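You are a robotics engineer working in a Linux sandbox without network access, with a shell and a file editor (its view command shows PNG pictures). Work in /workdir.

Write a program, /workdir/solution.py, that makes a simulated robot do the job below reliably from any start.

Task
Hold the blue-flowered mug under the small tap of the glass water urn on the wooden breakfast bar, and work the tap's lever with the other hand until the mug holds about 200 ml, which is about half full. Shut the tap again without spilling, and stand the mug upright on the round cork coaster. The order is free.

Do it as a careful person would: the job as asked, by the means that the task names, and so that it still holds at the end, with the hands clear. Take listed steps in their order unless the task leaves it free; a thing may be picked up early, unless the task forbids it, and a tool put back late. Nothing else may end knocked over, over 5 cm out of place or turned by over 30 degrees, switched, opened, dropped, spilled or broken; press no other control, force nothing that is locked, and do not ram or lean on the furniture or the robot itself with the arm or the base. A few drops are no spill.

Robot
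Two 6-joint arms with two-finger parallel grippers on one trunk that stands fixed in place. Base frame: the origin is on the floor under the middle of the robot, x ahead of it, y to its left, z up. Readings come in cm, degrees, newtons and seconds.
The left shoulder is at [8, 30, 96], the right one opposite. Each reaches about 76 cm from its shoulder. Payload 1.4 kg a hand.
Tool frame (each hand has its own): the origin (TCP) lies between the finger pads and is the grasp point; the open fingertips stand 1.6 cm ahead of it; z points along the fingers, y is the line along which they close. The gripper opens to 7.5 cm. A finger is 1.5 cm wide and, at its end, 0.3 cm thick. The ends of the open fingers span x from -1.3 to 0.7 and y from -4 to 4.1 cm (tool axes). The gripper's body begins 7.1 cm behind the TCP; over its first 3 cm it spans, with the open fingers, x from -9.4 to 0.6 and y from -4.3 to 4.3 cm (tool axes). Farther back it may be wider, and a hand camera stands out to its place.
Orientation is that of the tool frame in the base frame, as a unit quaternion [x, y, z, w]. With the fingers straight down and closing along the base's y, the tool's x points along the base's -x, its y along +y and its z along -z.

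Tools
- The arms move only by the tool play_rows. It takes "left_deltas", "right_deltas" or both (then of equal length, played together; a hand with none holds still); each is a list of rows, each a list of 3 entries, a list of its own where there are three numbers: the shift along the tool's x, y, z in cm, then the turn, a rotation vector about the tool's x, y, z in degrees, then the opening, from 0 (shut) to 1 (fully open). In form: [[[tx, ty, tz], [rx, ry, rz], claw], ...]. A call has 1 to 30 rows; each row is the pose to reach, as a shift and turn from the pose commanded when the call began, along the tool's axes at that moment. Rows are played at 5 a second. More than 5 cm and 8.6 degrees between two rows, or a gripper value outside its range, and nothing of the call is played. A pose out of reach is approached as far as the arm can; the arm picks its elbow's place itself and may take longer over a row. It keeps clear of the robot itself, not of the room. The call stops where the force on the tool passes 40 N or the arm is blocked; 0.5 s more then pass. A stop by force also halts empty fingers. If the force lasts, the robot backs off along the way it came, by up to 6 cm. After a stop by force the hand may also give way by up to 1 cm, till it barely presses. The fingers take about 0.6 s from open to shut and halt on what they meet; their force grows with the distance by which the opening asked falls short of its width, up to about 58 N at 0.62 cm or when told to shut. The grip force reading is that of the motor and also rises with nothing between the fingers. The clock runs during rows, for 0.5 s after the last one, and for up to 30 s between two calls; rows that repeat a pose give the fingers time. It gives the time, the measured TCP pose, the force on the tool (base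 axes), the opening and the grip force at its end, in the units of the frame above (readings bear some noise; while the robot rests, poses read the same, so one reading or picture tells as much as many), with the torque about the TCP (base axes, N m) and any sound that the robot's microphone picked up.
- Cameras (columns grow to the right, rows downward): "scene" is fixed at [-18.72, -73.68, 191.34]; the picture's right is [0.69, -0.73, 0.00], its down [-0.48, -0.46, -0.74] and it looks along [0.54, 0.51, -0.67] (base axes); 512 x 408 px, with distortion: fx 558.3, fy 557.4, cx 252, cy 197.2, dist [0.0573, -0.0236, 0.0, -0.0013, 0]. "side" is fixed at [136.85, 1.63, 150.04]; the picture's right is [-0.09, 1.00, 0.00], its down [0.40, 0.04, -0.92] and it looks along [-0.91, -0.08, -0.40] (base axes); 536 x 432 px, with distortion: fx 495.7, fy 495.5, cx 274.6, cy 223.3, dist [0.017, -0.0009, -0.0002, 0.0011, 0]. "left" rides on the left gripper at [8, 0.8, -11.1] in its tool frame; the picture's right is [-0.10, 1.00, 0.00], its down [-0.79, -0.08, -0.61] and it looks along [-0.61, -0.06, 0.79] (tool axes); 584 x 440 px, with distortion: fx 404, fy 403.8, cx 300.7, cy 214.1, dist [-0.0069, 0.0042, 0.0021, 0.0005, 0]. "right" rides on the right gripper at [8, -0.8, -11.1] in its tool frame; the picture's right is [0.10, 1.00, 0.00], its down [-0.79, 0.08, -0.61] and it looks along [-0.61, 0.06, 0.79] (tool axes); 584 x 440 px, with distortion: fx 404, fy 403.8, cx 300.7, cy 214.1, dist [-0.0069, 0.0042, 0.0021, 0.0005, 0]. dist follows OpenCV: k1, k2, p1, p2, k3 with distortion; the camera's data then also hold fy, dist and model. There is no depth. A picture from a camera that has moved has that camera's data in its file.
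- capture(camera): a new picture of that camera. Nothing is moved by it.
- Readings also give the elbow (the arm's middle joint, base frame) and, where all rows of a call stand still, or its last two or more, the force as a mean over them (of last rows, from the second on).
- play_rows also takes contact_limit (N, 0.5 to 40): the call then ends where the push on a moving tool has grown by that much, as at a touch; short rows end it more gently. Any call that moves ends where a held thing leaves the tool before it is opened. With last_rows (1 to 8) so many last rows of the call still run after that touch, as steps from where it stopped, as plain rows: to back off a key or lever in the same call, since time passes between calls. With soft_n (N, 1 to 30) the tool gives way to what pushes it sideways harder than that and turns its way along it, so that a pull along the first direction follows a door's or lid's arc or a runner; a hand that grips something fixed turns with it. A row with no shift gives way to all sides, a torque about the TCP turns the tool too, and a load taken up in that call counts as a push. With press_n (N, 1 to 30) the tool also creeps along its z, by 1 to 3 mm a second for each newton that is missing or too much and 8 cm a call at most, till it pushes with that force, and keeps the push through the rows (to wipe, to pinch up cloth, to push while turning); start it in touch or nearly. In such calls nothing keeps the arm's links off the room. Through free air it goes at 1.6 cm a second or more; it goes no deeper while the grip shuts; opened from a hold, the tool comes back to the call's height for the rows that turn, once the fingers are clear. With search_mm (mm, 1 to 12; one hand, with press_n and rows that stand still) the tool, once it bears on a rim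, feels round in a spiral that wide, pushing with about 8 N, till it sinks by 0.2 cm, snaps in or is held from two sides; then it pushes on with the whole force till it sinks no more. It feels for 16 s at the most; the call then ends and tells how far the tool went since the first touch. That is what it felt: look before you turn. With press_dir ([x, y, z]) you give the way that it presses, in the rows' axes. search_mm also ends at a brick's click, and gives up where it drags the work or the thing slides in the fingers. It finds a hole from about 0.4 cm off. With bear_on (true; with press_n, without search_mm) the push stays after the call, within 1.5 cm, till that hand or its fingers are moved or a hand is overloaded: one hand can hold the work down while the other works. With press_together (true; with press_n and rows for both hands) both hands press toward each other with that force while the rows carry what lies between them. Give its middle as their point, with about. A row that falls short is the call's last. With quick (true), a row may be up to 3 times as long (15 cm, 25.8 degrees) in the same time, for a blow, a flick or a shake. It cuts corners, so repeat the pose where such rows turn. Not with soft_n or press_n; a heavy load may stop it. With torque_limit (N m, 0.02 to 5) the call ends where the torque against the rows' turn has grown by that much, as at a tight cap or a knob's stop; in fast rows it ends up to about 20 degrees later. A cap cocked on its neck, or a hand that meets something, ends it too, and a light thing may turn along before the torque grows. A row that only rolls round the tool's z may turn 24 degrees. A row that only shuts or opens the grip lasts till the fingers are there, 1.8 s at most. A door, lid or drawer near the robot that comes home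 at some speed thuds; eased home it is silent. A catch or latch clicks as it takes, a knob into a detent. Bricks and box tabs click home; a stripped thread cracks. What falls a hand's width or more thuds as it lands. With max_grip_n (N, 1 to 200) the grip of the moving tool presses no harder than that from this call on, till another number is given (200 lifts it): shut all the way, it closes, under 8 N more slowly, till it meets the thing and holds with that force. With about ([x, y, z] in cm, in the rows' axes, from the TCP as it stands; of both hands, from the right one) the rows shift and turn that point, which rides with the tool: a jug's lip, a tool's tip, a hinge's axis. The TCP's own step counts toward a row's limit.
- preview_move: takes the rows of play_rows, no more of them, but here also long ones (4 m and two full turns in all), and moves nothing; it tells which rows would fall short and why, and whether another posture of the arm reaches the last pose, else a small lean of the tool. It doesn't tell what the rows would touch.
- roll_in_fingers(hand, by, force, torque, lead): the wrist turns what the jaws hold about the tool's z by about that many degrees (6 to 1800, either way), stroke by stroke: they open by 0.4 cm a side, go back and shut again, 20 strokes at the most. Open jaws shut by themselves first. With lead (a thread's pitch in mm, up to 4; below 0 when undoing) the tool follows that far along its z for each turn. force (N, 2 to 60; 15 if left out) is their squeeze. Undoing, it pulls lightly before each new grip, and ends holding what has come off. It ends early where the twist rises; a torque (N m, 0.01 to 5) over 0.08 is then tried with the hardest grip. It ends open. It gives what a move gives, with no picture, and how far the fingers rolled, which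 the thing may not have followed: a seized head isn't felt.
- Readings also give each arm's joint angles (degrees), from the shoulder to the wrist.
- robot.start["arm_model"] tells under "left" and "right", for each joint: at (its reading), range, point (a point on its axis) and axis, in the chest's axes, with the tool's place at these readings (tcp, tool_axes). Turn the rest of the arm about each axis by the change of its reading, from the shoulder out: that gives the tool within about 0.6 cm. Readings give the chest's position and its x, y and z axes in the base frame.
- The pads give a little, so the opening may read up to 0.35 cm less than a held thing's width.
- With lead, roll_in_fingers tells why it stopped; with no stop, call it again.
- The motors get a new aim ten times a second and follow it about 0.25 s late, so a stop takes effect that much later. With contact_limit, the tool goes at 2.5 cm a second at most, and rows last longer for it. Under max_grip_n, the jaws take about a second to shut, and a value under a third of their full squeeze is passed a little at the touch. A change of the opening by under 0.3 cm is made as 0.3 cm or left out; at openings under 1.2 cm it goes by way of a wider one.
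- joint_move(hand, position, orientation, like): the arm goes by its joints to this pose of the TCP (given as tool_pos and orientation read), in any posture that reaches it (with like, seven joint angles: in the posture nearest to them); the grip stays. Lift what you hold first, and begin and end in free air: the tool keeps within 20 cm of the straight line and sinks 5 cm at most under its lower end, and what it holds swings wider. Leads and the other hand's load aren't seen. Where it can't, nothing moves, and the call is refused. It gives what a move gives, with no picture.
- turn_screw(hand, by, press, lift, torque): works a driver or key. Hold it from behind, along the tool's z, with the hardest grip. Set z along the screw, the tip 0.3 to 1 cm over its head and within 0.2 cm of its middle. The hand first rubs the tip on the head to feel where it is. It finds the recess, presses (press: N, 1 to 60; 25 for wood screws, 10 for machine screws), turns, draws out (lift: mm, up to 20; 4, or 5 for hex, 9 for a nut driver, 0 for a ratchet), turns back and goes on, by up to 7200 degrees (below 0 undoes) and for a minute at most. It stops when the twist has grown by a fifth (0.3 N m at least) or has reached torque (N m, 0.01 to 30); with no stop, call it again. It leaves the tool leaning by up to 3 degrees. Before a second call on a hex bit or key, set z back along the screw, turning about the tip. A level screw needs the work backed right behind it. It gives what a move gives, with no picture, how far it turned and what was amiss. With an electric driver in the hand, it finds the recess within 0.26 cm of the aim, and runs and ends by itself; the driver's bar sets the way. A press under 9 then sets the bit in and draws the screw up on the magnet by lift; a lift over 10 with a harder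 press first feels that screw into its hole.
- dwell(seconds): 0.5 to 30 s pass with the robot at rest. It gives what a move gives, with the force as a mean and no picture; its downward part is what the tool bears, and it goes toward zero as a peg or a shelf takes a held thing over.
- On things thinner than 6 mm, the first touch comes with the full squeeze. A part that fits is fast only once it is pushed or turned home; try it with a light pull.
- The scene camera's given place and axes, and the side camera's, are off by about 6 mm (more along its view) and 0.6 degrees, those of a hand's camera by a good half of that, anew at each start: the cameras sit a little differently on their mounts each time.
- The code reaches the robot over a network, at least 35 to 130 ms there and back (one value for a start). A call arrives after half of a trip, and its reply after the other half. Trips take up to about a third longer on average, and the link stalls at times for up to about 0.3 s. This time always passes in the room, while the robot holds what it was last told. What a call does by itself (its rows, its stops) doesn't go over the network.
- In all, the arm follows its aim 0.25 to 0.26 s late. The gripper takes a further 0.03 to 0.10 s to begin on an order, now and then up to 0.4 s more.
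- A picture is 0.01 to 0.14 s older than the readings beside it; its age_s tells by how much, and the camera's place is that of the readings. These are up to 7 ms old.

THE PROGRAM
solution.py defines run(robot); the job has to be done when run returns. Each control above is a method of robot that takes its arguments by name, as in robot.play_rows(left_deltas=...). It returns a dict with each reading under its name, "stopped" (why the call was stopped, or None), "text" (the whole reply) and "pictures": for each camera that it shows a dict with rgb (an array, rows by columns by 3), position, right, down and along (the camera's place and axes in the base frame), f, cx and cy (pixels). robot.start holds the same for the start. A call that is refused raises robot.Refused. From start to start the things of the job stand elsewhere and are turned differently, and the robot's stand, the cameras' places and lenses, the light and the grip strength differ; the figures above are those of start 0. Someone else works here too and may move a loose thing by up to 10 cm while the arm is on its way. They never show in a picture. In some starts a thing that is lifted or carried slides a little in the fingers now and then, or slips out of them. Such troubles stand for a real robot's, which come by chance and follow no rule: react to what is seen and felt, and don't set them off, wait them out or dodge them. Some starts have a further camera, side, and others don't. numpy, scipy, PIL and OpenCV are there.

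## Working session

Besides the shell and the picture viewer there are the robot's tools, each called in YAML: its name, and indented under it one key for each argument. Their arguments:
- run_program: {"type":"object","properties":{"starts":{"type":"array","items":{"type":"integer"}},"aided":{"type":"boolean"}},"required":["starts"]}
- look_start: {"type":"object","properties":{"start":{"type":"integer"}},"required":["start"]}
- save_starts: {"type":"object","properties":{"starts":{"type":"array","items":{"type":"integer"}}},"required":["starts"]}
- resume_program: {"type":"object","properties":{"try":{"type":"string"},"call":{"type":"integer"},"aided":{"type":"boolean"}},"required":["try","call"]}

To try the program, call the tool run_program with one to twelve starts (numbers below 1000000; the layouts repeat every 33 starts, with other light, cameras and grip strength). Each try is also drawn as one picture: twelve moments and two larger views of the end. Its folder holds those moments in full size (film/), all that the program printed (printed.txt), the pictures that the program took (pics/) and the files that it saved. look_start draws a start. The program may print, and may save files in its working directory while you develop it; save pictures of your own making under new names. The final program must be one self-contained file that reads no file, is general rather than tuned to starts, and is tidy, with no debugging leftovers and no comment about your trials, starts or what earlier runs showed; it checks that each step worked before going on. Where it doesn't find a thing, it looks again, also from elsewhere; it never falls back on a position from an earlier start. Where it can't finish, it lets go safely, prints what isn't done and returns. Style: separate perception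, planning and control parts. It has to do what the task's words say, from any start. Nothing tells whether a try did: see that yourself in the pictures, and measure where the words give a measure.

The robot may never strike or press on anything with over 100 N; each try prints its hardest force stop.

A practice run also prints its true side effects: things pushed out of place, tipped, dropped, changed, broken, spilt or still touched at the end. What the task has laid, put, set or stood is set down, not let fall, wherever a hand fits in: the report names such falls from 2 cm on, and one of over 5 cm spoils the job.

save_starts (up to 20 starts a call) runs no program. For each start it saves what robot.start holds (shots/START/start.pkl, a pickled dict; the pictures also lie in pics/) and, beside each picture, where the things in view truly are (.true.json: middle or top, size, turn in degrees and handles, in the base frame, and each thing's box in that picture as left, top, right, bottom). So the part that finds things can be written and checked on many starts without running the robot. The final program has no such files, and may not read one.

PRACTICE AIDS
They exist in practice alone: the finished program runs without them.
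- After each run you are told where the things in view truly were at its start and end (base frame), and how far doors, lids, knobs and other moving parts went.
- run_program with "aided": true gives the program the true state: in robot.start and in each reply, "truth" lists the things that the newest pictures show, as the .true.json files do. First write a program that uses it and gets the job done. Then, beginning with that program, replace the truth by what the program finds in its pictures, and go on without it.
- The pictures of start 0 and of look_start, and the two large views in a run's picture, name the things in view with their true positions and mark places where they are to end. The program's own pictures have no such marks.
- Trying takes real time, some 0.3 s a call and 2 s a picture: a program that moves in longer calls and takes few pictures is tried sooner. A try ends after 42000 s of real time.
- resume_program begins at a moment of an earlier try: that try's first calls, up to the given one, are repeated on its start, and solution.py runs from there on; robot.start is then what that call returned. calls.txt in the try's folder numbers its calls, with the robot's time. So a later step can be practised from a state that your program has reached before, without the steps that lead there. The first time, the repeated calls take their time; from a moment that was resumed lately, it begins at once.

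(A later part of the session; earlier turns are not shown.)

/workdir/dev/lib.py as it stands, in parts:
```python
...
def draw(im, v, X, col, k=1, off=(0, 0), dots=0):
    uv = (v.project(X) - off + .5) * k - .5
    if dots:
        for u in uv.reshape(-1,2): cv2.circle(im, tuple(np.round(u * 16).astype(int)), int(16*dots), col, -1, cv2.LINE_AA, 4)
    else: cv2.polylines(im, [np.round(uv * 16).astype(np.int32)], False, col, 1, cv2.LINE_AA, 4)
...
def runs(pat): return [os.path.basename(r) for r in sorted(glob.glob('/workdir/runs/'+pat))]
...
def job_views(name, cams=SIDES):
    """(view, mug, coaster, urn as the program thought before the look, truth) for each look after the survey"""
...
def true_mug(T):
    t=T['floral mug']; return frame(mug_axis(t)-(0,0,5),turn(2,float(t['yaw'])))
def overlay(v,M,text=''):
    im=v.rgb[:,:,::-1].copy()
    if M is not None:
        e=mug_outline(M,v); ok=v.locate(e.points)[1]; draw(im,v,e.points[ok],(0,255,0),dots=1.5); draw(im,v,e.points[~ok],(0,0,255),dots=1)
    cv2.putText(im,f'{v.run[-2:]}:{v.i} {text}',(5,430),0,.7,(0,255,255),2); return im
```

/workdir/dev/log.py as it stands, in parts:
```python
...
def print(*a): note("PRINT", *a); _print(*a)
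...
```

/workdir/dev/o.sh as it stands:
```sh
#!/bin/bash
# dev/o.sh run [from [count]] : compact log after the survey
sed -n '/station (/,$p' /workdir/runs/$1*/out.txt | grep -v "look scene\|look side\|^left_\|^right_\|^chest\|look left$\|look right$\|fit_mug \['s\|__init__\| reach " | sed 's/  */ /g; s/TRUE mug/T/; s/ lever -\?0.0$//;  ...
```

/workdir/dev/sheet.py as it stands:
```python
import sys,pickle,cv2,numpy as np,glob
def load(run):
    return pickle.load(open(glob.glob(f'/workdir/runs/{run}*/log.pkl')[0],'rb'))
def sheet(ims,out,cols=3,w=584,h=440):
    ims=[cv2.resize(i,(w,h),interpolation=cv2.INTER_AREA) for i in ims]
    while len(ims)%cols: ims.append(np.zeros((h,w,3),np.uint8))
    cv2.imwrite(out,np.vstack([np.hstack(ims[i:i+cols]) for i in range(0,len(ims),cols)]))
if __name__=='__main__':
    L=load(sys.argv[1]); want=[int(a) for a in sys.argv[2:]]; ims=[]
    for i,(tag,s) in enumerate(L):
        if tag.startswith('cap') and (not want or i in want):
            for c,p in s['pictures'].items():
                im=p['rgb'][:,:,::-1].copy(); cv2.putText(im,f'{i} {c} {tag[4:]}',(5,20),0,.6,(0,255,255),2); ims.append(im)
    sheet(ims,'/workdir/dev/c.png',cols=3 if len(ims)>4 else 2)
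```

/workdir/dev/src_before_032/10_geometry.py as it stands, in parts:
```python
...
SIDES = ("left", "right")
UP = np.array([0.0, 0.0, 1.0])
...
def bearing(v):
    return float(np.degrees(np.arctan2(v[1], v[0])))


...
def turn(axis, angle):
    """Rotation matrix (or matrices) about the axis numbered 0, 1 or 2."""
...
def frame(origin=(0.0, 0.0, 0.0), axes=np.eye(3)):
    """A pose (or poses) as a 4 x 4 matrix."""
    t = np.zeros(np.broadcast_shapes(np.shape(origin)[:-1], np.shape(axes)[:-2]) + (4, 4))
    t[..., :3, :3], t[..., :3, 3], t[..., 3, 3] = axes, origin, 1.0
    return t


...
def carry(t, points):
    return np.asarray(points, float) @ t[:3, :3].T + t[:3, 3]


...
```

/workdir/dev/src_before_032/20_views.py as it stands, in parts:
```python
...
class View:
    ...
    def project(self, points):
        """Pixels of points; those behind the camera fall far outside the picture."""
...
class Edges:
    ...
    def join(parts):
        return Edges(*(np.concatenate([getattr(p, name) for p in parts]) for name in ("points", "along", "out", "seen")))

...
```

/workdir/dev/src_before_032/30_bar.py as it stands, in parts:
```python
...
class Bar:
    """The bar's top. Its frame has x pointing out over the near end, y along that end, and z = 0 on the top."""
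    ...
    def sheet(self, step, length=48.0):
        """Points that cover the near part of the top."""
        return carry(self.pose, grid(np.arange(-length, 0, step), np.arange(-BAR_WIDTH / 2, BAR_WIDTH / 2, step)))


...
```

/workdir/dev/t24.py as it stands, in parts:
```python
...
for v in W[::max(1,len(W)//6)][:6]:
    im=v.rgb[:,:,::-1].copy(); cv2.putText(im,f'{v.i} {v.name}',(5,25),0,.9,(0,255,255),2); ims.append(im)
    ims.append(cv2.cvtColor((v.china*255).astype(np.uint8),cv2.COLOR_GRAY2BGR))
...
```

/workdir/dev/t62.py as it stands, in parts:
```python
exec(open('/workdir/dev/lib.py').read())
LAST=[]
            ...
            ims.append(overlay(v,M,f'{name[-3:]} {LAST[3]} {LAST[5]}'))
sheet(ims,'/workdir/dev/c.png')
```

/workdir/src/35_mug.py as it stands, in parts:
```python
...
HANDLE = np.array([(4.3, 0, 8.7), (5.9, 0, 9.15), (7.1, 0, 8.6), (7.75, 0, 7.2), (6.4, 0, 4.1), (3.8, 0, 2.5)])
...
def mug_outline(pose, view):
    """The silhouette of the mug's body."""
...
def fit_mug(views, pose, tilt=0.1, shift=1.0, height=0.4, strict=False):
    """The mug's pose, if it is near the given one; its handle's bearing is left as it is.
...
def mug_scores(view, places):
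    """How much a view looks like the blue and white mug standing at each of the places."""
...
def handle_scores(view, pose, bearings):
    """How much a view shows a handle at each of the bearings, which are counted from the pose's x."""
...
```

```bash
cd /workdir; python3 dev/summ.py 032; python3 dev/t60.py | grep ^032; dev/o.sh 032_start161 | cut -c1-200 | head -70
```

```text
032_start140 r50R r50R r65H r65H r65H r65H l65H l65H l65H  | st (8.1, 'r', '65', '100.0', '80', '27') | cal [('1173', '762')]
   water [('0.0', 'None', '0'), ('0.0', '103.9', '100'), ('0.0', '203.2', '200')] lines ['[(3.8, 0.16)]', '[(6.35, 0.25)]']
   urn [0.53, 0.55, 0.57] mug [(0.46, 43, 0.68), (0.53, 68, 0.94), (0.56, 59, 0.82)] china [0.68, 0.82] pat [0.17, 0.23, 0.85] coaster ['1.0 36'] end [0.6] stopT ['0.45', '0.6']
     STOP 220 stopped in row 10 (right hand): the held thing left the tool; the commanded pose is now the measured one
     STOP 248 stopped in row 6 (left hand): the held thing left the tool; the commanded pose is now the measured one
     STOP 276 stopped in row 7 (left hand): the held thing left the tool; the commanded pose is now the measured one
     STOP 314 stopped in row 2 (left hand): the arm was blocked; the commanded pose is now the measured one
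032_start145 r55H l65H  | st (2.4, 'l', '65', '-70.0', '80', '35') | cal [('1065', '1020')]
   water [('0.0', 'None', '0'), ('0.0', '96.86', '98'), ('0.0', '205.4', '198')] lines ['[(3.6, 0.12)]', '[(6.4, 0.19)]']
   urn [0.53, 0.57, 0.66] mug [(0.13, 72, 0.93), (0.6, 69, 0.99), (0.64, 79, 1.0)] china [0.93, 0.99] pat [0.97, 0.97, 0.97] coaster ['0.91 35', '0.92 38'] end [0.5, 0.3] stopT ['0.28', '0.58', '0.51']
032_start146 r55H l55H l55H  | st (0.8, 'l', '55', '-90.0', '80', '35') | cal [('894', '935')]
   water [('0.0', 'None', '0'), ('0.0', '96.86', '101'), ('0.0', '205.4', '198')] lines ['[(3.6, 0.11)]', '[(6.4, 0.21)]']
   urn [0.47, 0.6, 0.62] mug [(0.66, 66, 0.99), (0.7, 74, 0.98), (0.71, 74, 0.98)] china [0.91, 0.92] pat [0.95, 0.96, 0.97] coaster ['0.99 41', '0.9 37'] end [0.4, 0.9] stopT ['0.49', '0.63']
032_start149 r50R r50R r50R l65H  | st (1.2, 'l', '65', '-80.0', '80', '35') | cal [('943', '940')]
   water [('0.0', 'None', '0'), ('-1.0', '96.86', '99'), ('0.0', '213.9', '198')] lines ['[(3.6, 0.11)]', '[(2.0, 0.04), (6.6, 0.21)]']
   urn [0.55, 0.55, 0.61] mug [(0.66, 84, 1.0), (0.68, 42, 0.98), (0.7, 45, 0.99)] china [0.94, 0.95] pat [-0.03, 0.43, 0.84] coaster ['0.92 36', '0.94 36'] end [0.3, 0.3] stopT ['0.56', '0.29', '0.63']
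032_start151 r50R r65H r65H l55H  | st (8.1, 'r', '65', '105.0', '80', '35') | cal [('1147', '637')]
   water [('-6.0', 'None', '0'), ('0.0', '100.4', '97'), ('0.0', '207.5', '200')] lines ['[(3.7, 0.1)]', '[(6.45, 0.18)]']
   urn [0.57, 0.59, 0.65] mug [(0.26, 76, 0.57), (0.53, 54, 0.95), (0.54, 54, 0.95)] china [0.57, 0.78] pat [0.81, 0.82, 0.83] coaster ['0.91 43', '0.91 40'] end [1.1, 0.4] stopT ['0.25', '0.53', '0.29', '0.69']
032_start153 r62R r62R r65H r65H r55H r55H r55H l55H  | st (15.7, 'r', '65', '100.0', '90', '20') | cal [('1150', '974')]
   water [('0.0', 'None', '0'), ('0.0', '102.1', '100'), ('0.0', '203.2', '200')] lines ['[(2.95, 0.04)]', '[(3.75, 0.12)]', '[(6.35, 0.21)]']
   urn [0.55, 0.57, 0.61] mug [(0.39, 45, 0.74), (0.5, 57, 0.81), (0.62, 70, 0.82)] china [0.74, 0.78] pat [0.8, 0.86, 0.92] coaster ['0.95 40', '0.9 40'] end [0.9, 0.8] stopT ['0.49', '0.47']
032_start155 r50R r50R r55H l65H l55H  | st (1.1, 'l', '65', '-85.0', '80', '35') | cal [('837', '844')]
   water [('1.0', 'None', '0'), ('0.0', '98.63', '100'), ('0.0', '203.2', '198')] lines ['[(3.65, 0.15)]', '[(6.35, 0.21)]']
   urn [0.62, 0.63, 0.64] mug [(0.53, 67, 1.0), (0.6, 74, 1.0), (0.6, 74, 1.0)] china [0.91, 0.93] pat [0.89, 0.92, 0.94] coaster ['1.0 36', '0.95 40'] end [0.7, 0.6] stopT ['0.56', '0.72']
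032_start161 r50R r55H r65H r65H r65H r65H r65H r65H r65H r65H r65H r65H r65H  | st (1.1, 'l', '65', '-80.0', '80', '35') | cal [('837', '830')]
   water [] lines []
   urn [] mug [(0.35, 65, 0.97), (0.38, 88, 1.0), (0.39, 84, 1.0)] china [0.95, 0.95] pat [0.97, 1.0] coaster [] end [] stopT []
032_start162 r55H l65H l55H l55H  | st (1.3, 'l', '65', '-75.0', '80', '35') | cal [('1096', '873')]
   water [('0.0', 'None', '0'), ('8.0', '98.63', '99'), ('0.0', '100.4', '99'), ('-4.0', '207.5', '200')] lines ['[(3.65, 0.2)]', '[(3.7, 0.17)]', '[(2.0, 0.07), (6.45, 0.16)]']
   urn [0.5, 0.55, 0.56] mug [(0.39, 71, 1.0), (0.4, 77, 1.0), (0.45, 73, 0.98)] china [0.98, 0.98] pat [0.92, 0.93, 0.94] coaster ['0.71 35', '0.78 28', '0.65 26', '0.99 31', '0.95 41'] end [2.3, 1.8, 4.8, 2.8, 0.4] stopT ['0.57', '0.54', '0.56']
     STOP 172 stopped in row 2 (left hand): the held thing left the tool; the commanded pose is now the measured one
032_start163 r62R r74R r55H l65H  | st (1.3, 'l', '65', '-75.0', '80', '35') | cal [('932', '1016')]
   water [('0.0', 'None', '0'), ('0.0', '100.4', '99'), ('0.0', '203.2', '198')] lines ['[(3.7, 0.16)]', '[(1.85, 0.06), (6.35, 0.29)]']
   urn [0.56, 0.65, 0.65] mug [(0.54, 35, 0.97), (0.62, 50, 1.0), (0.62, 50, 1.0)] china [0.9, 0.9] pat [0.07, 0.9, 0.94] coaster ['0.97 37', '0.79 36'] end [0.4, 0.4] stopT ['0.52', '0.55']
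032_start140 53/52 r50R 5,5,6 | r65H 0,SLIP | r65H SLIP | r65H 0,0,0,P,0,2,P,3,11,14,SLIP | r65HF 1,DROP | l65HF 7,10,DROP | l65HF 7,DROP | l65HF 1,1,5,5,5
032_start145 55/54 l65H 1,1,1,4,P,4,4,P,4,5,6,6,7
032_start146 57/57 r55H 1,1,1 | l55H 1,1,1,0,P,0,0,P,2,11,SLIP | l55HF 3,5,5,6,6,7
032_start149 57/57 r50R SLIP | r50R SLIP | r50R 1,1,1 | l65H 0,1,1,P,1,1,P,3,11,13,13,13,13,13
032_start151 50/51 r50R 3,3,3 | r65H 0,1,0,P,0,0,P,1,8,9,10,9,10 | l55HF 0,0,1,0,0
032_start153 58/58 r62R 3,3,3 | r65H 1,0,1,1,P,1,4,P,5,14,SLIP | r55HF 0,0,0,0 | l55HF 1,1,1,1,2
032_start155 51/50 r50R 3,3,3 | r50R 7,7 | r55H 0,0,0 | l65H 0,1,1,1,P,1,5,P,9,14,SLIP | l55HF 0,0,0,0,0,0
032_start161 40/51 r50R 2,5
032_start162 56/56 r55H 1,1 | l65H 0,0,0,1,P,5,7,8,P,9,10,11,11,11,11,11 | l55HF DROP | l55HF 2,2,3
032_start163 56/56 r62R 4,4,SLIP | r74R 4,4,SLIP | r55H 0,0,0 | l65H 1,1,1,1,P,1,1,P,1,0,1,0,0,0
 station (1.1076958503246308, Station(grip='left', pitch=65, flank=0, heading=180.0), yaw=-80.0, pitch=80, angle=35))
 legs 394 [('r', 50, 1, 150, [60.0, -27.0], -136), ('r', 55, 0, 180, [55.0, -8.0], 164), ('l', 65, 0, 180, [55.0, -8.0], 104)]
#25 [42.3] pick_up 'right', pitch=50, flank=1, heading=150.0)
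 #28 [49.0] look right T [62.68 -27.49 95. ] yaw -107.0 tilt 0
 fit_mug ['right'] [-0.01 0.01 0.55 -0.4 0.11] 0.65 53 1.0 42.0
 fit_mug ['right'] [-0.01 0.01 0.01 -0.01 0.01] 0.66 53 1.0 42.0
 handle -4.0 0.29 -0.12
 #30 [49.0] sight [59.96 -27.71 95.27] yaw -110 tilt 0.0
 #35 [54.1] look right T [62.68 -27.49 95. ] yaw -107.0 tilt 0
 fit_mug ['right'] [-0. 0. 0.12 0.14 0.05] 0.86 41 1.0 24.0
 #35 [54.1] sight [60.04 -27.87 95.32] yaw -110 tilt 0.0
 #37 [58.2] fingers right 0.0 gap 1.01 F [3.3, 0.2, 4.4] off [0.01 -0.12 -0.14]
 #38 [58.2] look right T [62.48 -27.72 95.1 ] yaw -110.0 tilt 1
 fit_mug ['right'] [0.57 1.54 -0.23 0.04 -0.11] 0.7 39 1.0 37.0
 #41 [61.3] look right T [62.98 -27.42 96.6 ] yaw -110.0 tilt 2
 pattern [-0.07 -0.01 0.02 -0. 0. -0. ] 1.0 680
 #41 [61.3] check_hold [60.57 -27.42 96.9 ] yaw -110 tilt 2.2 in hand [-0.51 0.04 0.02] [0.5 1.8 0.1]
#41 [61.3] carry_along
 #43 [64.4] look right T [63.69 -27.36 97.1 ] yaw -134.0 tilt 6
 pattern [-1.04 -3.57 -0.94 -0.01 -0.05 0.01] 0.97 680
 #43 [64.4] check_hold [61.39 -27.17 97.32] yaw -134 tilt 4.6 in hand [-0.97 0.38 0.01] [2.24 4.75 1.82]
#45 [66.5] set_down
 #48 [71.4] fingers right 4.4 gap 4.38 F [3.6, 0.4, 0.5] off [0.16 0.04 0.25]
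 #50 [75.0] look right T [63.24 -27.51 95. ] yaw -136.0 tilt 0
 fit_mug ['right'] [-0.01 0.01 0.14 -0.03 0.16] 0.79 60 1.0 45.0
 fit_mug ['right'] [-0.01 0.01 0. -0. 0. ] 0.79 60 1.0 45.0
 handle -2.0 0.27 -0.04
 #52 [75.0] sight [60.37 -27.36 95.48] yaw -138 tilt 0.0
 legs 265 [('r', 55, 0, 180, [55.0, -8.0], 162), ('l', 65, 0, 180, [55.0, -8.0], 102)]
#52 [75.0] pick_up 'right', pitch=55, flank=0, heading=180.0)
 #54 [78.6] look right T [69.76 -25.54 95. ] yaw -133.0 tilt 0
 fit_mug ['right'] [-0. -0. -0.35 0.03 0.41] 0.35 65 0.97 48.0
PRINT Could not fill the mug this time, as the mug is not where it was.
#54 [78.6] set_down
#55 [81.0] find_mug_again
 #57 [87.4] look left T [69.76 -25.54 95. ] yaw -133.0 tilt 0
 #60 [97.8] look right T [69.76 -25.54 95. ] yaw -133.0 tilt 0
 find_mug 3.74
 fit_mug 4 [0.01 -0. -0.22 -0.08 -0.48] 0.57 287 0.97 178.0
 fit_mug ['left'] [0. -0. -0.07 0.09 0.1 ] 0.86 63 1.0 40.0
 fit_mug ['right'] [-0. 0. -0.72 0.42 -0.23] 0.5 88 1.0 48.0
 handle -128.0 0.69 -0.03
 station (1.1076958503246308, Station(grip='left', pitch=65, flank=0, heading=180.0), yaw=-80.0, pitch=80, angle=35))
 legs 306 [('r', 65, 0, 180, [55.0, -8.0], 157), ('l', 65, 0, 180, [55.0, -8.0], 112)]
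#63 [101.9] pick_up 'right', pitch=65, flank=0, heading=180.0)
 #65 [105.6] look right T [69.76 -25.54 95. ] yaw -133.0 tilt 0
 fit_mug ['right'] [-0. -0. 1.21 -0.83 0.48] 0.66 74 0.98 45.0
 fit_mug ['right'] [-0. -0. 0.04 0. 0.01] 0.65 74 0.98 45.0
 handle 20.0 0.14 0.0
 #67 [105.6] sight [66.97 -25.8 95.15] yaw -108 tilt 0.0
PRINT Could not fill the mug this time, as the mug's handle is not where it was.
#67 [105.6] set_down
#68 [108.9] find_mug_again
 #70 [113.3] look left T [69.76 -25.54 95. ] yaw -133.0 tilt 0
 #73 [122.3] look right T [69.76 -25.54 95. ] yaw -133.0 tilt 0
 find_mug 3.73
 fit_mug 4 [-0. 0. 0.98 -0.58 -0.34] 0.48 300 0.98 174.0
 fit_mug ['left'] [0. -0. -0.99 0.19 -0.34] 0.7 79 1.0 44.0
 fit_mug ['right'] [0. -0. -0.27 0.23 -0.28] 0.38 88 1.0 48.0
 handle -130.0 0.01 -0.22
 station (1.1076958503246308, Station(grip='left', pitch=65, flank=0, heading=180.0), yaw=-80.0, pitch=80, angle=35))
 legs 318 [('r', 65, 0, 180, [55.0, -8.0], 155), ('l', 65, 0, 180, [55.0, -8.0], 110)]
#76 [127.0] pick_up 'right', pitch=65, flank=0, heading=180.0)
 #78 [130.6] look right T [69.76 -25.54 95. ] yaw -133.0 tilt 0
 fit_mug ['right'] [-0. 0. 1.55 -2.03 0.27] 0.65 79 0.97 41.0
 fit_mug ['right'] [-0. 0. 0.05 0.01 0.02] 0.65 79 0.97 41.0
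 handle 22.0 0.14 0.03
 #80 [130.6] sight [67.02 -25.73 95.07] yaw -108 tilt 0.0
PRINT Could not fill the mug this time, as the mug's handle is not where it was.
#80 [130.6] set_down
```

```bash
cd /workdir/dev; cat > t63.py <<'E'
exec(open('/workdir/dev/lib.py').read())
name=sys.argv[1]; idx=[int(a) for a in sys.argv[2:]]
ims=[]
for v,mug,co,urn,T in job_views(name,('left','right','scene','side')):
    if v.i in idx:
        M=fit_mug([v],mug,shift=1.3,height=0.5); M=mug if M is None else M
        ty=T['floral mug']['yaw']; M=frame(M[:3,3],turn(2,float(ty)))
        b=np.arange(-60,61,4.0); s=handle_scores(v,M,b); print(v.i,v.name,(100*s).round().astype(int))
        im=overlay(v,M,v.name); draw(im,v,carry(M,HANDLE),(0,0,255),dots=1.5)
        c=v.project(carry(M,(2,0,5))); f=v.lens[0,0]/np.linalg.norm(M[:3,3]-v.eye)*11
        A=np.array([[292/f,0,292-c[0]*292/f],[0,292/f,220-c[1]*292/f]]); im=cv2.warpAffine(v.rgb[:,:,::-1].copy(),A,(584,440),flags=cv2.INTER_CUBIC)
        for p in v.project(carry(M,HANDLE)): cv2.circle(im,tuple(int(x) for x in A@np.r_[p,1]),3,(0,0,255),-1)
        for p in v.project(mug_outline(M,v).points): cv2.circle(im,tuple(int(x) for x in A@np.r_[p,1]),1,(0,255,0),-1)
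        cv2.putText(im,f'{v.i} {v.name}',(5,20),0,.6,(0,255,255),2); ims.append(im)
sheet(ims,'/workdir/dev/c.png')
E
python3 t63.py 032_start161 54 57 60 62 63 65 66 67 70
```

```text
54 right [  2   0  -2  -5  -5  -6  -9 -11  -3   4  -6  -8   1  -5 -10 -11 -22 -22 -18 -24 -16  -9  -6  -3   3   7   1  -5  -6  -6  -4]
57 left [ -7   0  -3  -8  -9 -11  -9  -8  -7 -10 -13 -15 -15 -17 -19 -19 -18 -20 -20 -17 -17 -15 -13 -11 -12 -12 -13  -9   1   4   0]
60 right [ -6 -13 -10 -16  -8  -1  -4  -7 -16 -23 -24 -27 -29 -32 -35 -37 -39 -39 -39 -38 -40 -40 -40 -40 -40 -40 -38 -38 -34 -27 -22]
62 scene [-12 -12 -13 -13 -14 -17 -18 -18 -18 -17 -18 -21 -22 -24 -27 -31 -34 -27 -18 -14 -19 -23 -27 -33 -32 -32 -32 -31 -30 -30 -30]
63 side [  0   0   0   0   0   0   0   0   0   0   0   0   0   0   0   0   0   0   0   0   0  -2  -5  -5  -3  -3  -5  -9 -11 -11 -10]
65 right [-16 -19 -17 -19 -18 -12  -1   3  -1 -10 -15 -21 -30 -36 -37   1  27 -39 -41 -28 -10  13 -11 -18 -14  -9  -9  -7  -6  -7  -4]
66 scene [-19 -17 -16 -15 -16 -18 -22 -24 -24 -24 -25 -22 -17 -30 -30  18  41  18 -27 -40 -32 -26 -22 -19 -17 -17 -15 -13 -11  -8  -8]
67 side [ -6  -2   3  -2   0   0   0   0   0   0   0   0   0   0   0   0   0   0   0   0   2   4   8  -4 -16 -18 -20 -21 -22 -23 -22]
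70 left [-29 -29 -34 -27 -13 -13 -20 -21 -19 -20 -20 -21 -19 -16  -4   5  12  12   2 -13 -17 -15 -10  -8  -5  -5  -3  -2 -10 -14  -9]
```

View /workdir/dev/c.png

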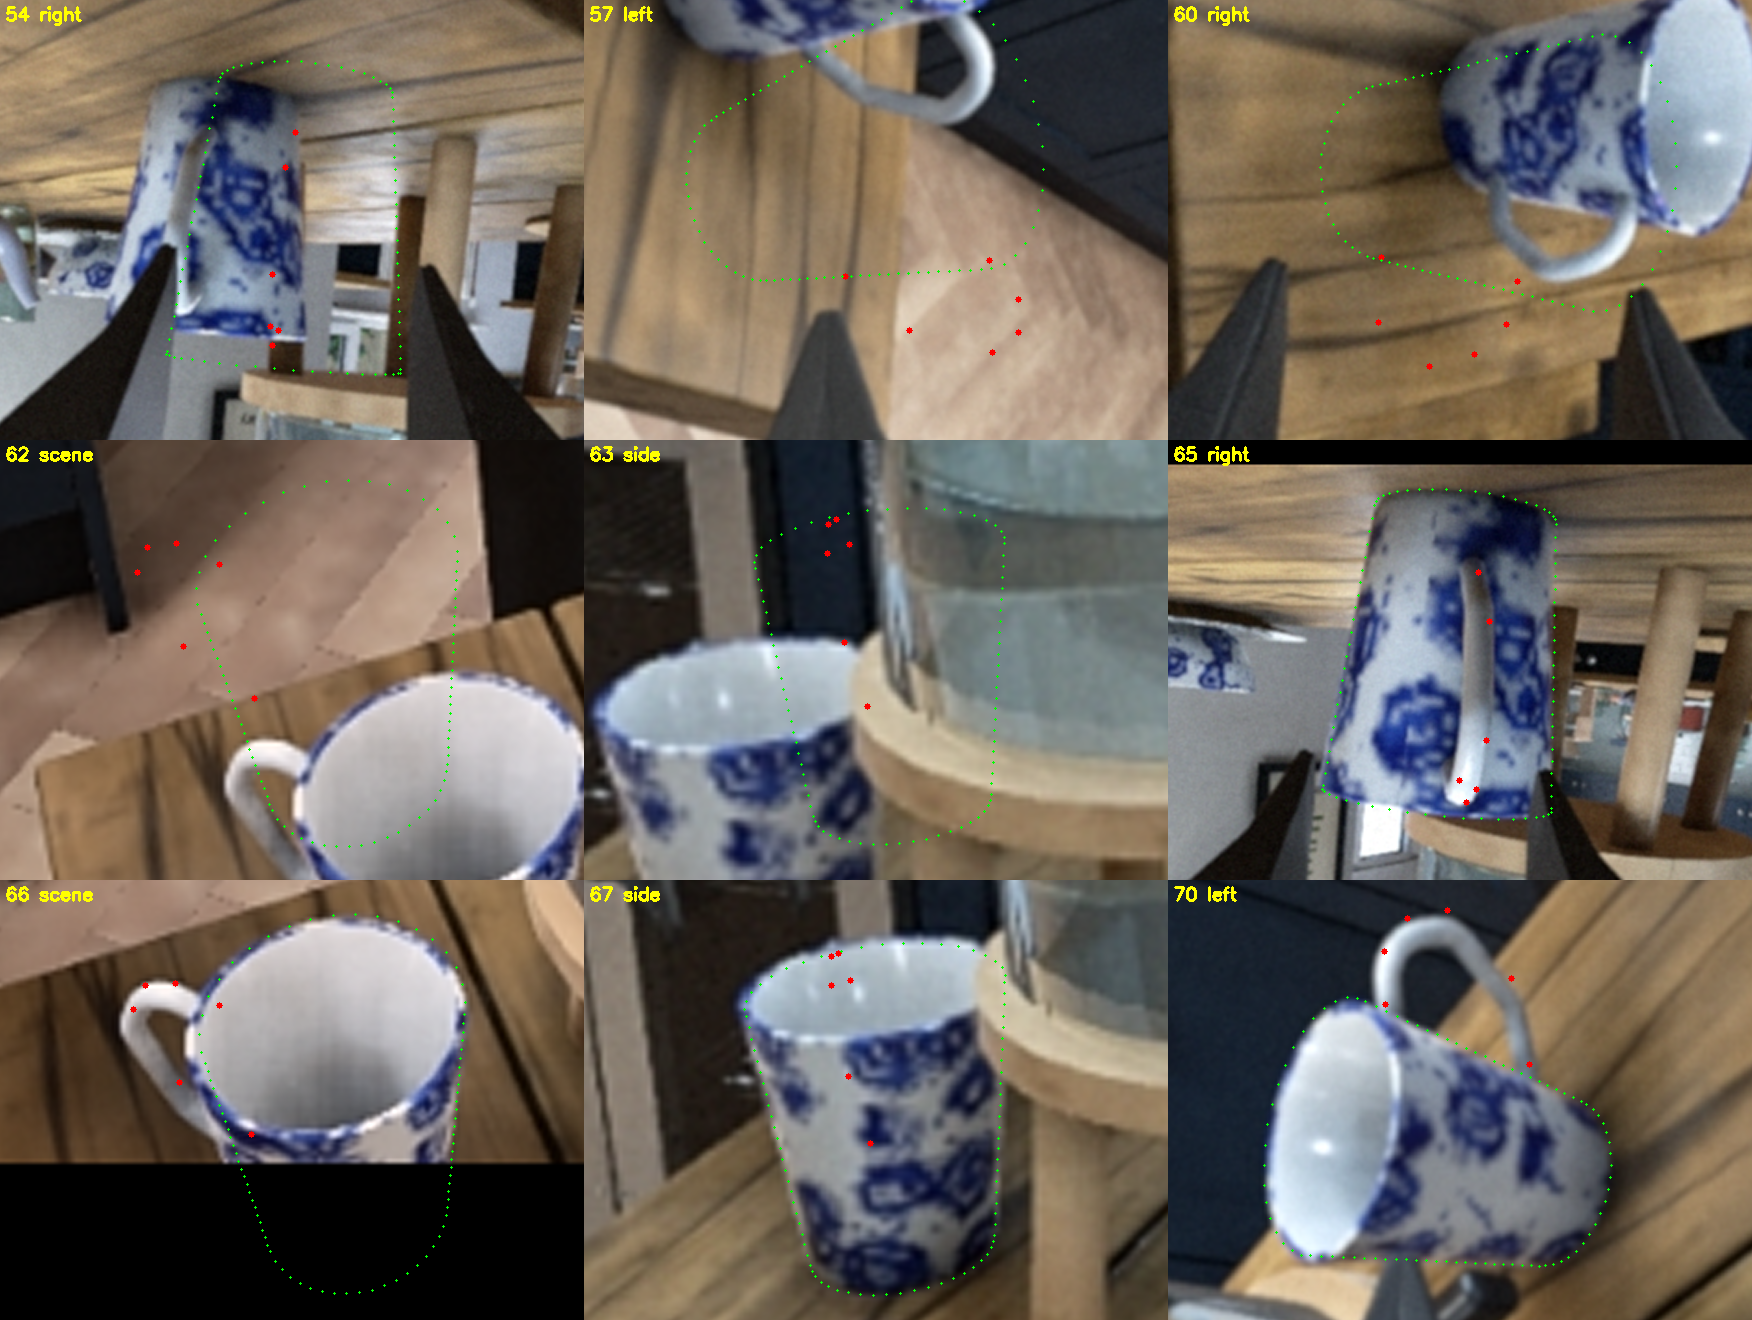

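```bash
cd /workdir/dev; cat > t64.py <<'E'
exec(open('/workdir/dev/lib.py').read())
import re
part=int(sys.argv[1]); out=[]
names=[n for n in runs('02[3-9]*')+runs('03*') if n not in('029_start109',)]
B=np.arange(-180,180,1.0)
for name in names[part::2]:
    try: t=open(f'/workdir/runs/{name}/out.txt').read(); J=job_views(name,('left','right','scene','side'))
    except Exception as e: continue
    if 'calibrate' not in t: continue
    bar=Bar(pickle.load(open(f'/workdir/runs/{name}/rig.pkl','rb'))['bar'])
    k=0
    while k<len(J):
        if J[k][0].name=='scene' and k>0:
            fixed=[J[k]]+([J[k+1]] if k+1<len(J) and J[k+1][0].name=='side' else [])
            h=J[k-1]; T=fixed[-1][4]
            if h[0].name in SIDES and 'floral mug' in T and T['floral mug']['tilt']<4:
                if h[0].i==J[k][0].i-1: # sight
                    pose=fit_mug([h[0]],h[1],shift=1.3,height=0.5,strict=True); views=[h[0]]+[f[0] for f in fixed]; kind='sight'
                elif k>1 and J[k-2][0].name=='left' and h[0].name=='right':
                    views=[J[k-2][0],h[0]]+[f[0] for f in fixed]; kind='find'
                    places = bar.sheet(1.0, 42.0) + 0.3 * UP; sc=sum(mug_scores(v,places) for v in views)
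                    pose=fit_mug(views, frame(places.reshape(-1, 3)[sc.argmax()]), shift=1.5)
                else: pose=None
                if pose is not None:
                    rec=dict(name=name,i=h[0].i,kind=kind,true=wrap(T['floral mug']['yaw']-bearing(pose[:3,0])),cams=[v.name for v in views])
                    for key,(sh,he) in dict(a=(0.4,0.3),b=(1.0,0.4)).items():
                        rec[key]=[]
                        for v in views:
                            own=fit_mug([v],pose,shift=sh,height=he)
                            rec[key].append(None if own is None else handle_scores(v,own,B))
                    out.append(rec)
        k+=1
pickle.dump(out,open(f't64_{part}.pkl','wb')); print(len(out))
E
time (OMP_NUM_THREADS=1 python3 t64.py 0 & OMP_NUM_THREADS=1 python3 t64.py 1; wait)
cat > t65.py <<'E'
import pickle,numpy as np
from scipy import ndimage
D=pickle.load(open('t64_0.pkl','rb'))+pickle.load(open('t64_1.pkl','rb')); B=np.arange(-180,180,1.0)
wrap=lambda a:(a+180)%360-180
def decide(r,key,mx,sg,peaks,trust=0.25,margin=0.08):
    v=(trust if r['kind']=='sight' else 0)*np.exp(-.5*(B/15)**2)
    for s in r[key]:
        if s is not None: v=v+ndimage.maximum_filter1d(s,mx,mode='wrap')
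    v=ndimage.gaussian_filter1d(v,sg,mode='wrap'); b=B[v.argmax()]
    riv=np.abs(wrap(B-b))>25
    if peaks: riv|=(np.abs(wrap(B-b))>10)&(v==ndimage.maximum_filter1d(v,5,mode='wrap'))
    return b,v.max()-v[riv].max()
for key in 'ab':
    print(key,'missing views',sum(s is None for r in D for s in r[key]))
    for mx,sg,pk in [(1,3,0),(1,3,1),(1,1.5,0),(5,2,0),(5,3,0),(7,3,0),(7,3,1),(9,3,0),(11,3,0)]:
        o=[]
        for kind in('sight','find'):
            R=[(abs(wrap(b-r['true'])),m,r) for r in D if r['kind']==kind and r['name']!='032_start161' or (r['kind']==kind and r['i']<90) for b,m in [decide(r,key,mx,sg,pk)]]
            e=np.array([x[0] for x in R]); m=np.array([x[1] for x in R])
            o.append(f"{kind} n{len(R)} unsure {(m<=.08).sum()} wrong {((m>.08)&(e>10)).sum()} rms {np.sqrt((e[e<=10]**2).mean()):.2f} low margins {np.sort(m[e<=10])[:4].round(2)} wrongm {np.sort(m[e>10])[-3:].round(2)}")
        print(mx,sg,pk,' | '.join(o))
E
python3 t65.py
```

```text
141
161
a missing views 94
1 3 0 sight n195 unsure 1 wrong 5 rms 2.02 low margins [0.13 0.19 0.19 0.21] wrongm [0.12 0.14 0.3 ] | find n90 unsure 0 wrong 0 rms 1.30 low margins [0.25 0.38 0.47 0.49] wrongm []
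1 3 1 sight n195 unsure 2 wrong 4 rms 2.02 low margins [0.1  0.13 0.14 0.17] wrongm [0.1  0.12 0.29] | find n90 unsure 0 wrong 0 rms 1.30 low margins [0.25 0.38 0.47 0.49] wrongm []
1 1.5 0 sight n195 unsure 2 wrong 3 rms 1.92 low margins [0.01 0.17 0.19 0.2 ] wrongm [0.21 0.23 0.33] | find n90 unsure 0 wrong 0 rms 1.28 low margins [0.32 0.39 0.5  0.61] wrongm []
5 2 0 sight n195 unsure 2 wrong 3 rms 1.79 low margins [0.04 0.15 0.19 0.24] wrongm [0.22 0.25 0.34] | find n90 unsure 0 wrong 0 rms 1.02 low margins [0.42 0.51 0.7  0.73] wrongm []
5 3 0 sight n195 unsure 2 wrong 3 rms 1.86 low margins [0.17 0.19 0.2  0.22] wrongm [0.19 0.21 0.33] | find n90 unsure 0 wrong 0 rms 1.21 low margins [0.4  0.5  0.66 0.66] wrongm []
7 3 0 sight n195 unsure 2 wrong 3 rms 1.83 low margins [0.02 0.16 0.19 0.23] wrongm [0.16 0.17 0.33] | find n90 unsure 0 wrong 0 rms 1.21 low margins [0.5  0.51 0.65 0.72] wrongm []
7 3 1 sight n195 unsure 4 wrong 1 rms 1.83 low margins [0.02 0.12 0.16 0.19] wrongm [0.04 0.06 0.32] | find n90 unsure 0 wrong 0 rms 1.21 low margins [0.5  0.51 0.65 0.72] wrongm []
9 3 0 sight n195 unsure 3 wrong 1 rms 1.83 low margins [0.03 0.08 0.15 0.19] wrongm [0.07 0.12] | find n90 unsure 0 wrong 0 rms 1.15 low margins [0.5  0.62 0.63 0.76] wrongm []
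11 3 0 sight n195 unsure 3 wrong 1 rms 1.74 low margins [0.03 0.07 0.15 0.19] wrongm [0.08 0.13] | find n90 unsure 0 wrong 0 rms 1.06 low margins [0.5  0.6  0.71 0.76] wrongm []
b missing views 84
1 3 0 sight n195 unsure 2 wrong 1 rms 1.74 low margins [0.15 0.19 0.21 0.24] wrongm [0.03 0.07 0.29] | find n90 unsure 0 wrong 0 rms 1.15 low margins [0.44 0.55 0.57 0.58] wrongm []
1 3 1 sight n195 unsure 2 wrong 1 rms 1.74 low margins [0.1  0.15 0.17 0.18] wrongm [0.03 0.07 0.29] | find n90 unsure 0 wrong 0 rms 1.15 low margins [0.44 0.55 0.57 0.58] wrongm []
1 1.5 0 sight n195 unsure 2 wrong 1 rms 1.65 low margins [0.04 0.16 0.19 0.21] wrongm [0.04 0.33] | find n90 unsure 0 wrong 0 rms 1.11 low margins [0.47 0.73 0.74 0.77] wrongm []
5 2 0 sight n195 unsure 1 wrong 2 rms 1.50 low margins [0.06 0.14 0.19 0.22] wrongm [0.08 0.34] | find n90 unsure 0 wrong 0 rms 1.07 low margins [0.5  0.76 0.82 0.83] wrongm []
5 3 0 sight n195 unsure 2 wrong 1 rms 1.59 low margins [0.02 0.16 0.19 0.23] wrongm [0.06 0.32] | find n90 unsure 0 wrong 0 rms 1.12 low margins [0.48 0.73 0.76 0.76] wrongm []
7 3 0 sight n195 unsure 2 wrong 1 rms 1.56 low margins [0.04 0.15 0.19 0.23] wrongm [0.08 0.33] | find n90 unsure 0 wrong 0 rms 1.15 low margins [0.49 0.73 0.8  0.81] wrongm []
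7 3 1 sight n195 unsure 2 wrong 1 rms 1.56 low margins [0.04 0.15 0.19 0.19] wrongm [0.08 0.31] | find n90 unsure 0 wrong 0 rms 1.15 low margins [0.49 0.73 0.8  0.81] wrongm []
9 3 0 sight n195 unsure 1 wrong 1 rms 1.65 low margins [0.05 0.14 0.19 0.23] wrongm [0.09] | find n90 unsure 0 wrong 0 rms 1.14 low margins [0.49 0.72 0.81 0.82] wrongm []
11 3 0 sight n195 unsure 1 wrong 1 rms 1.62 low margins [0.05 0.14 0.19 0.22] wrongm [0.09] | find n90 unsure 0 wrong 0 rms 1.09 low margins [0.48 0.72 0.81 0.81] wrongm []
real	0m51.985s
user	1m34.729s
sys	0m2.101s
```

```bash
cd /workdir/dev; cat >> t65.py <<'E'
print()
for r in D:
    if r['name']=='032_start161' and r['i']>90: continue
    b,m=decide(r,'b',7,3,0); b2,m2=decide(r,'b',9,3,0); b0,m0=decide(r,'a',1,3,0)
    if abs(wrap(b-r['true']))>6 or m<0.2 or abs(wrap(b0-r['true']))>10: print(r['name'],r['i'],r['kind'],'true',round(r['true']),'old',b0,round(m0,2),'new',b,round(m,2),b2,round(m2,2),[c for c,s in zip(r['cams'],r['b']) if s is not None])
import collections
print(collections.Counter(c for r in D for c,s in zip(r['cams'],r['b']) if s is None), collections.Counter(c for r in D for c in r['cams']))
E
python3 t65.py | tail -22
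```

```text
b missing views 84
1 3 0 sight n195 unsure 2 wrong 1 rms 1.74 low margins [0.15 0.19 0.21 0.24] wrongm [0.03 0.07 0.29] | find n90 unsure 0 wrong 0 rms 1.15 low margins [0.44 0.55 0.57 0.58] wrongm []
1 3 1 sight n195 unsure 2 wrong 1 rms 1.74 low margins [0.1  0.15 0.17 0.18] wrongm [0.03 0.07 0.29] | find n90 unsure 0 wrong 0 rms 1.15 low margins [0.44 0.55 0.57 0.58] wrongm []
1 1.5 0 sight n195 unsure 2 wrong 1 rms 1.65 low margins [0.04 0.16 0.19 0.21] wrongm [0.04 0.33] | find n90 unsure 0 wrong 0 rms 1.11 low margins [0.47 0.73 0.74 0.77] wrongm []
5 2 0 sight n195 unsure 1 wrong 2 rms 1.50 low margins [0.06 0.14 0.19 0.22] wrongm [0.08 0.34] | find n90 unsure 0 wrong 0 rms 1.07 low margins [0.5  0.76 0.82 0.83] wrongm []
5 3 0 sight n195 unsure 2 wrong 1 rms 1.59 low margins [0.02 0.16 0.19 0.23] wrongm [0.06 0.32] | find n90 unsure 0 wrong 0 rms 1.12 low margins [0.48 0.73 0.76 0.76] wrongm []
7 3 0 sight n195 unsure 2 wrong 1 rms 1.56 low margins [0.04 0.15 0.19 0.23] wrongm [0.08 0.33] | find n90 unsure 0 wrong 0 rms 1.15 low margins [0.49 0.73 0.8  0.81] wrongm []
7 3 1 sight n195 unsure 2 wrong 1 rms 1.56 low margins [0.04 0.15 0.19 0.19] wrongm [0.08 0.31] | find n90 unsure 0 wrong 0 rms 1.15 low margins [0.49 0.73 0.8  0.81] wrongm []
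9 3 0 sight n195 unsure 1 wrong 1 rms 1.65 low margins [0.05 0.14 0.19 0.23] wrongm [0.09] | find n90 unsure 0 wrong 0 rms 1.14 low margins [0.49 0.72 0.81 0.82] wrongm []
11 3 0 sight n195 unsure 1 wrong 1 rms 1.62 low margins [0.05 0.14 0.19 0.22] wrongm [0.09] | find n90 unsure 0 wrong 0 rms 1.09 low margins [0.48 0.72 0.81 0.81] wrongm []

025_start21 27 sight true -1 old 2.0 0.22 new 1.0 0.15 1.0 0.14 ['right', 'side']
029_start111 104 sight true -1 old 0.0 0.19 new 0.0 0.19 0.0 0.19 ['right']
031_start139 28 sight true 3 old -11.0 0.11 new 4.0 0.69 4.0 0.68 ['right', 'scene', 'side']
031_start143 60 sight true -4 old -33.0 0.09 new -3.0 0.04 -3.0 0.05 ['right', 'scene']
032_start161 65 sight true -5 old 20.0 0.14 new -2.0 0.77 -2.0 0.79 ['right', 'scene', 'side']
032_start161 78 sight true -3 old 22.0 0.12 new 0.0 0.76 0.0 0.77 ['right', 'scene', 'side']
029_start99 86 sight true 7 old 1.0 0.55 new 0.0 0.51 0.0 0.51 ['right']
031_start141 39 sight true -1 old -9.0 0.58 new -7.0 0.51 -6.0 0.49 ['right', 'side']
032_start140 27 sight true 0 old 41.0 0.03 new 40.0 0.08 39.0 0.09 ['right']
032_start151 49 sight true -6 old 4.0 0.3 new 4.0 0.33 3.0 0.34 ['right', 'scene', 'side']
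Counter({'side': 68, 'scene': 16}) Counter({'scene': 302, 'side': 302, 'right': 242, 'left': 158})
```

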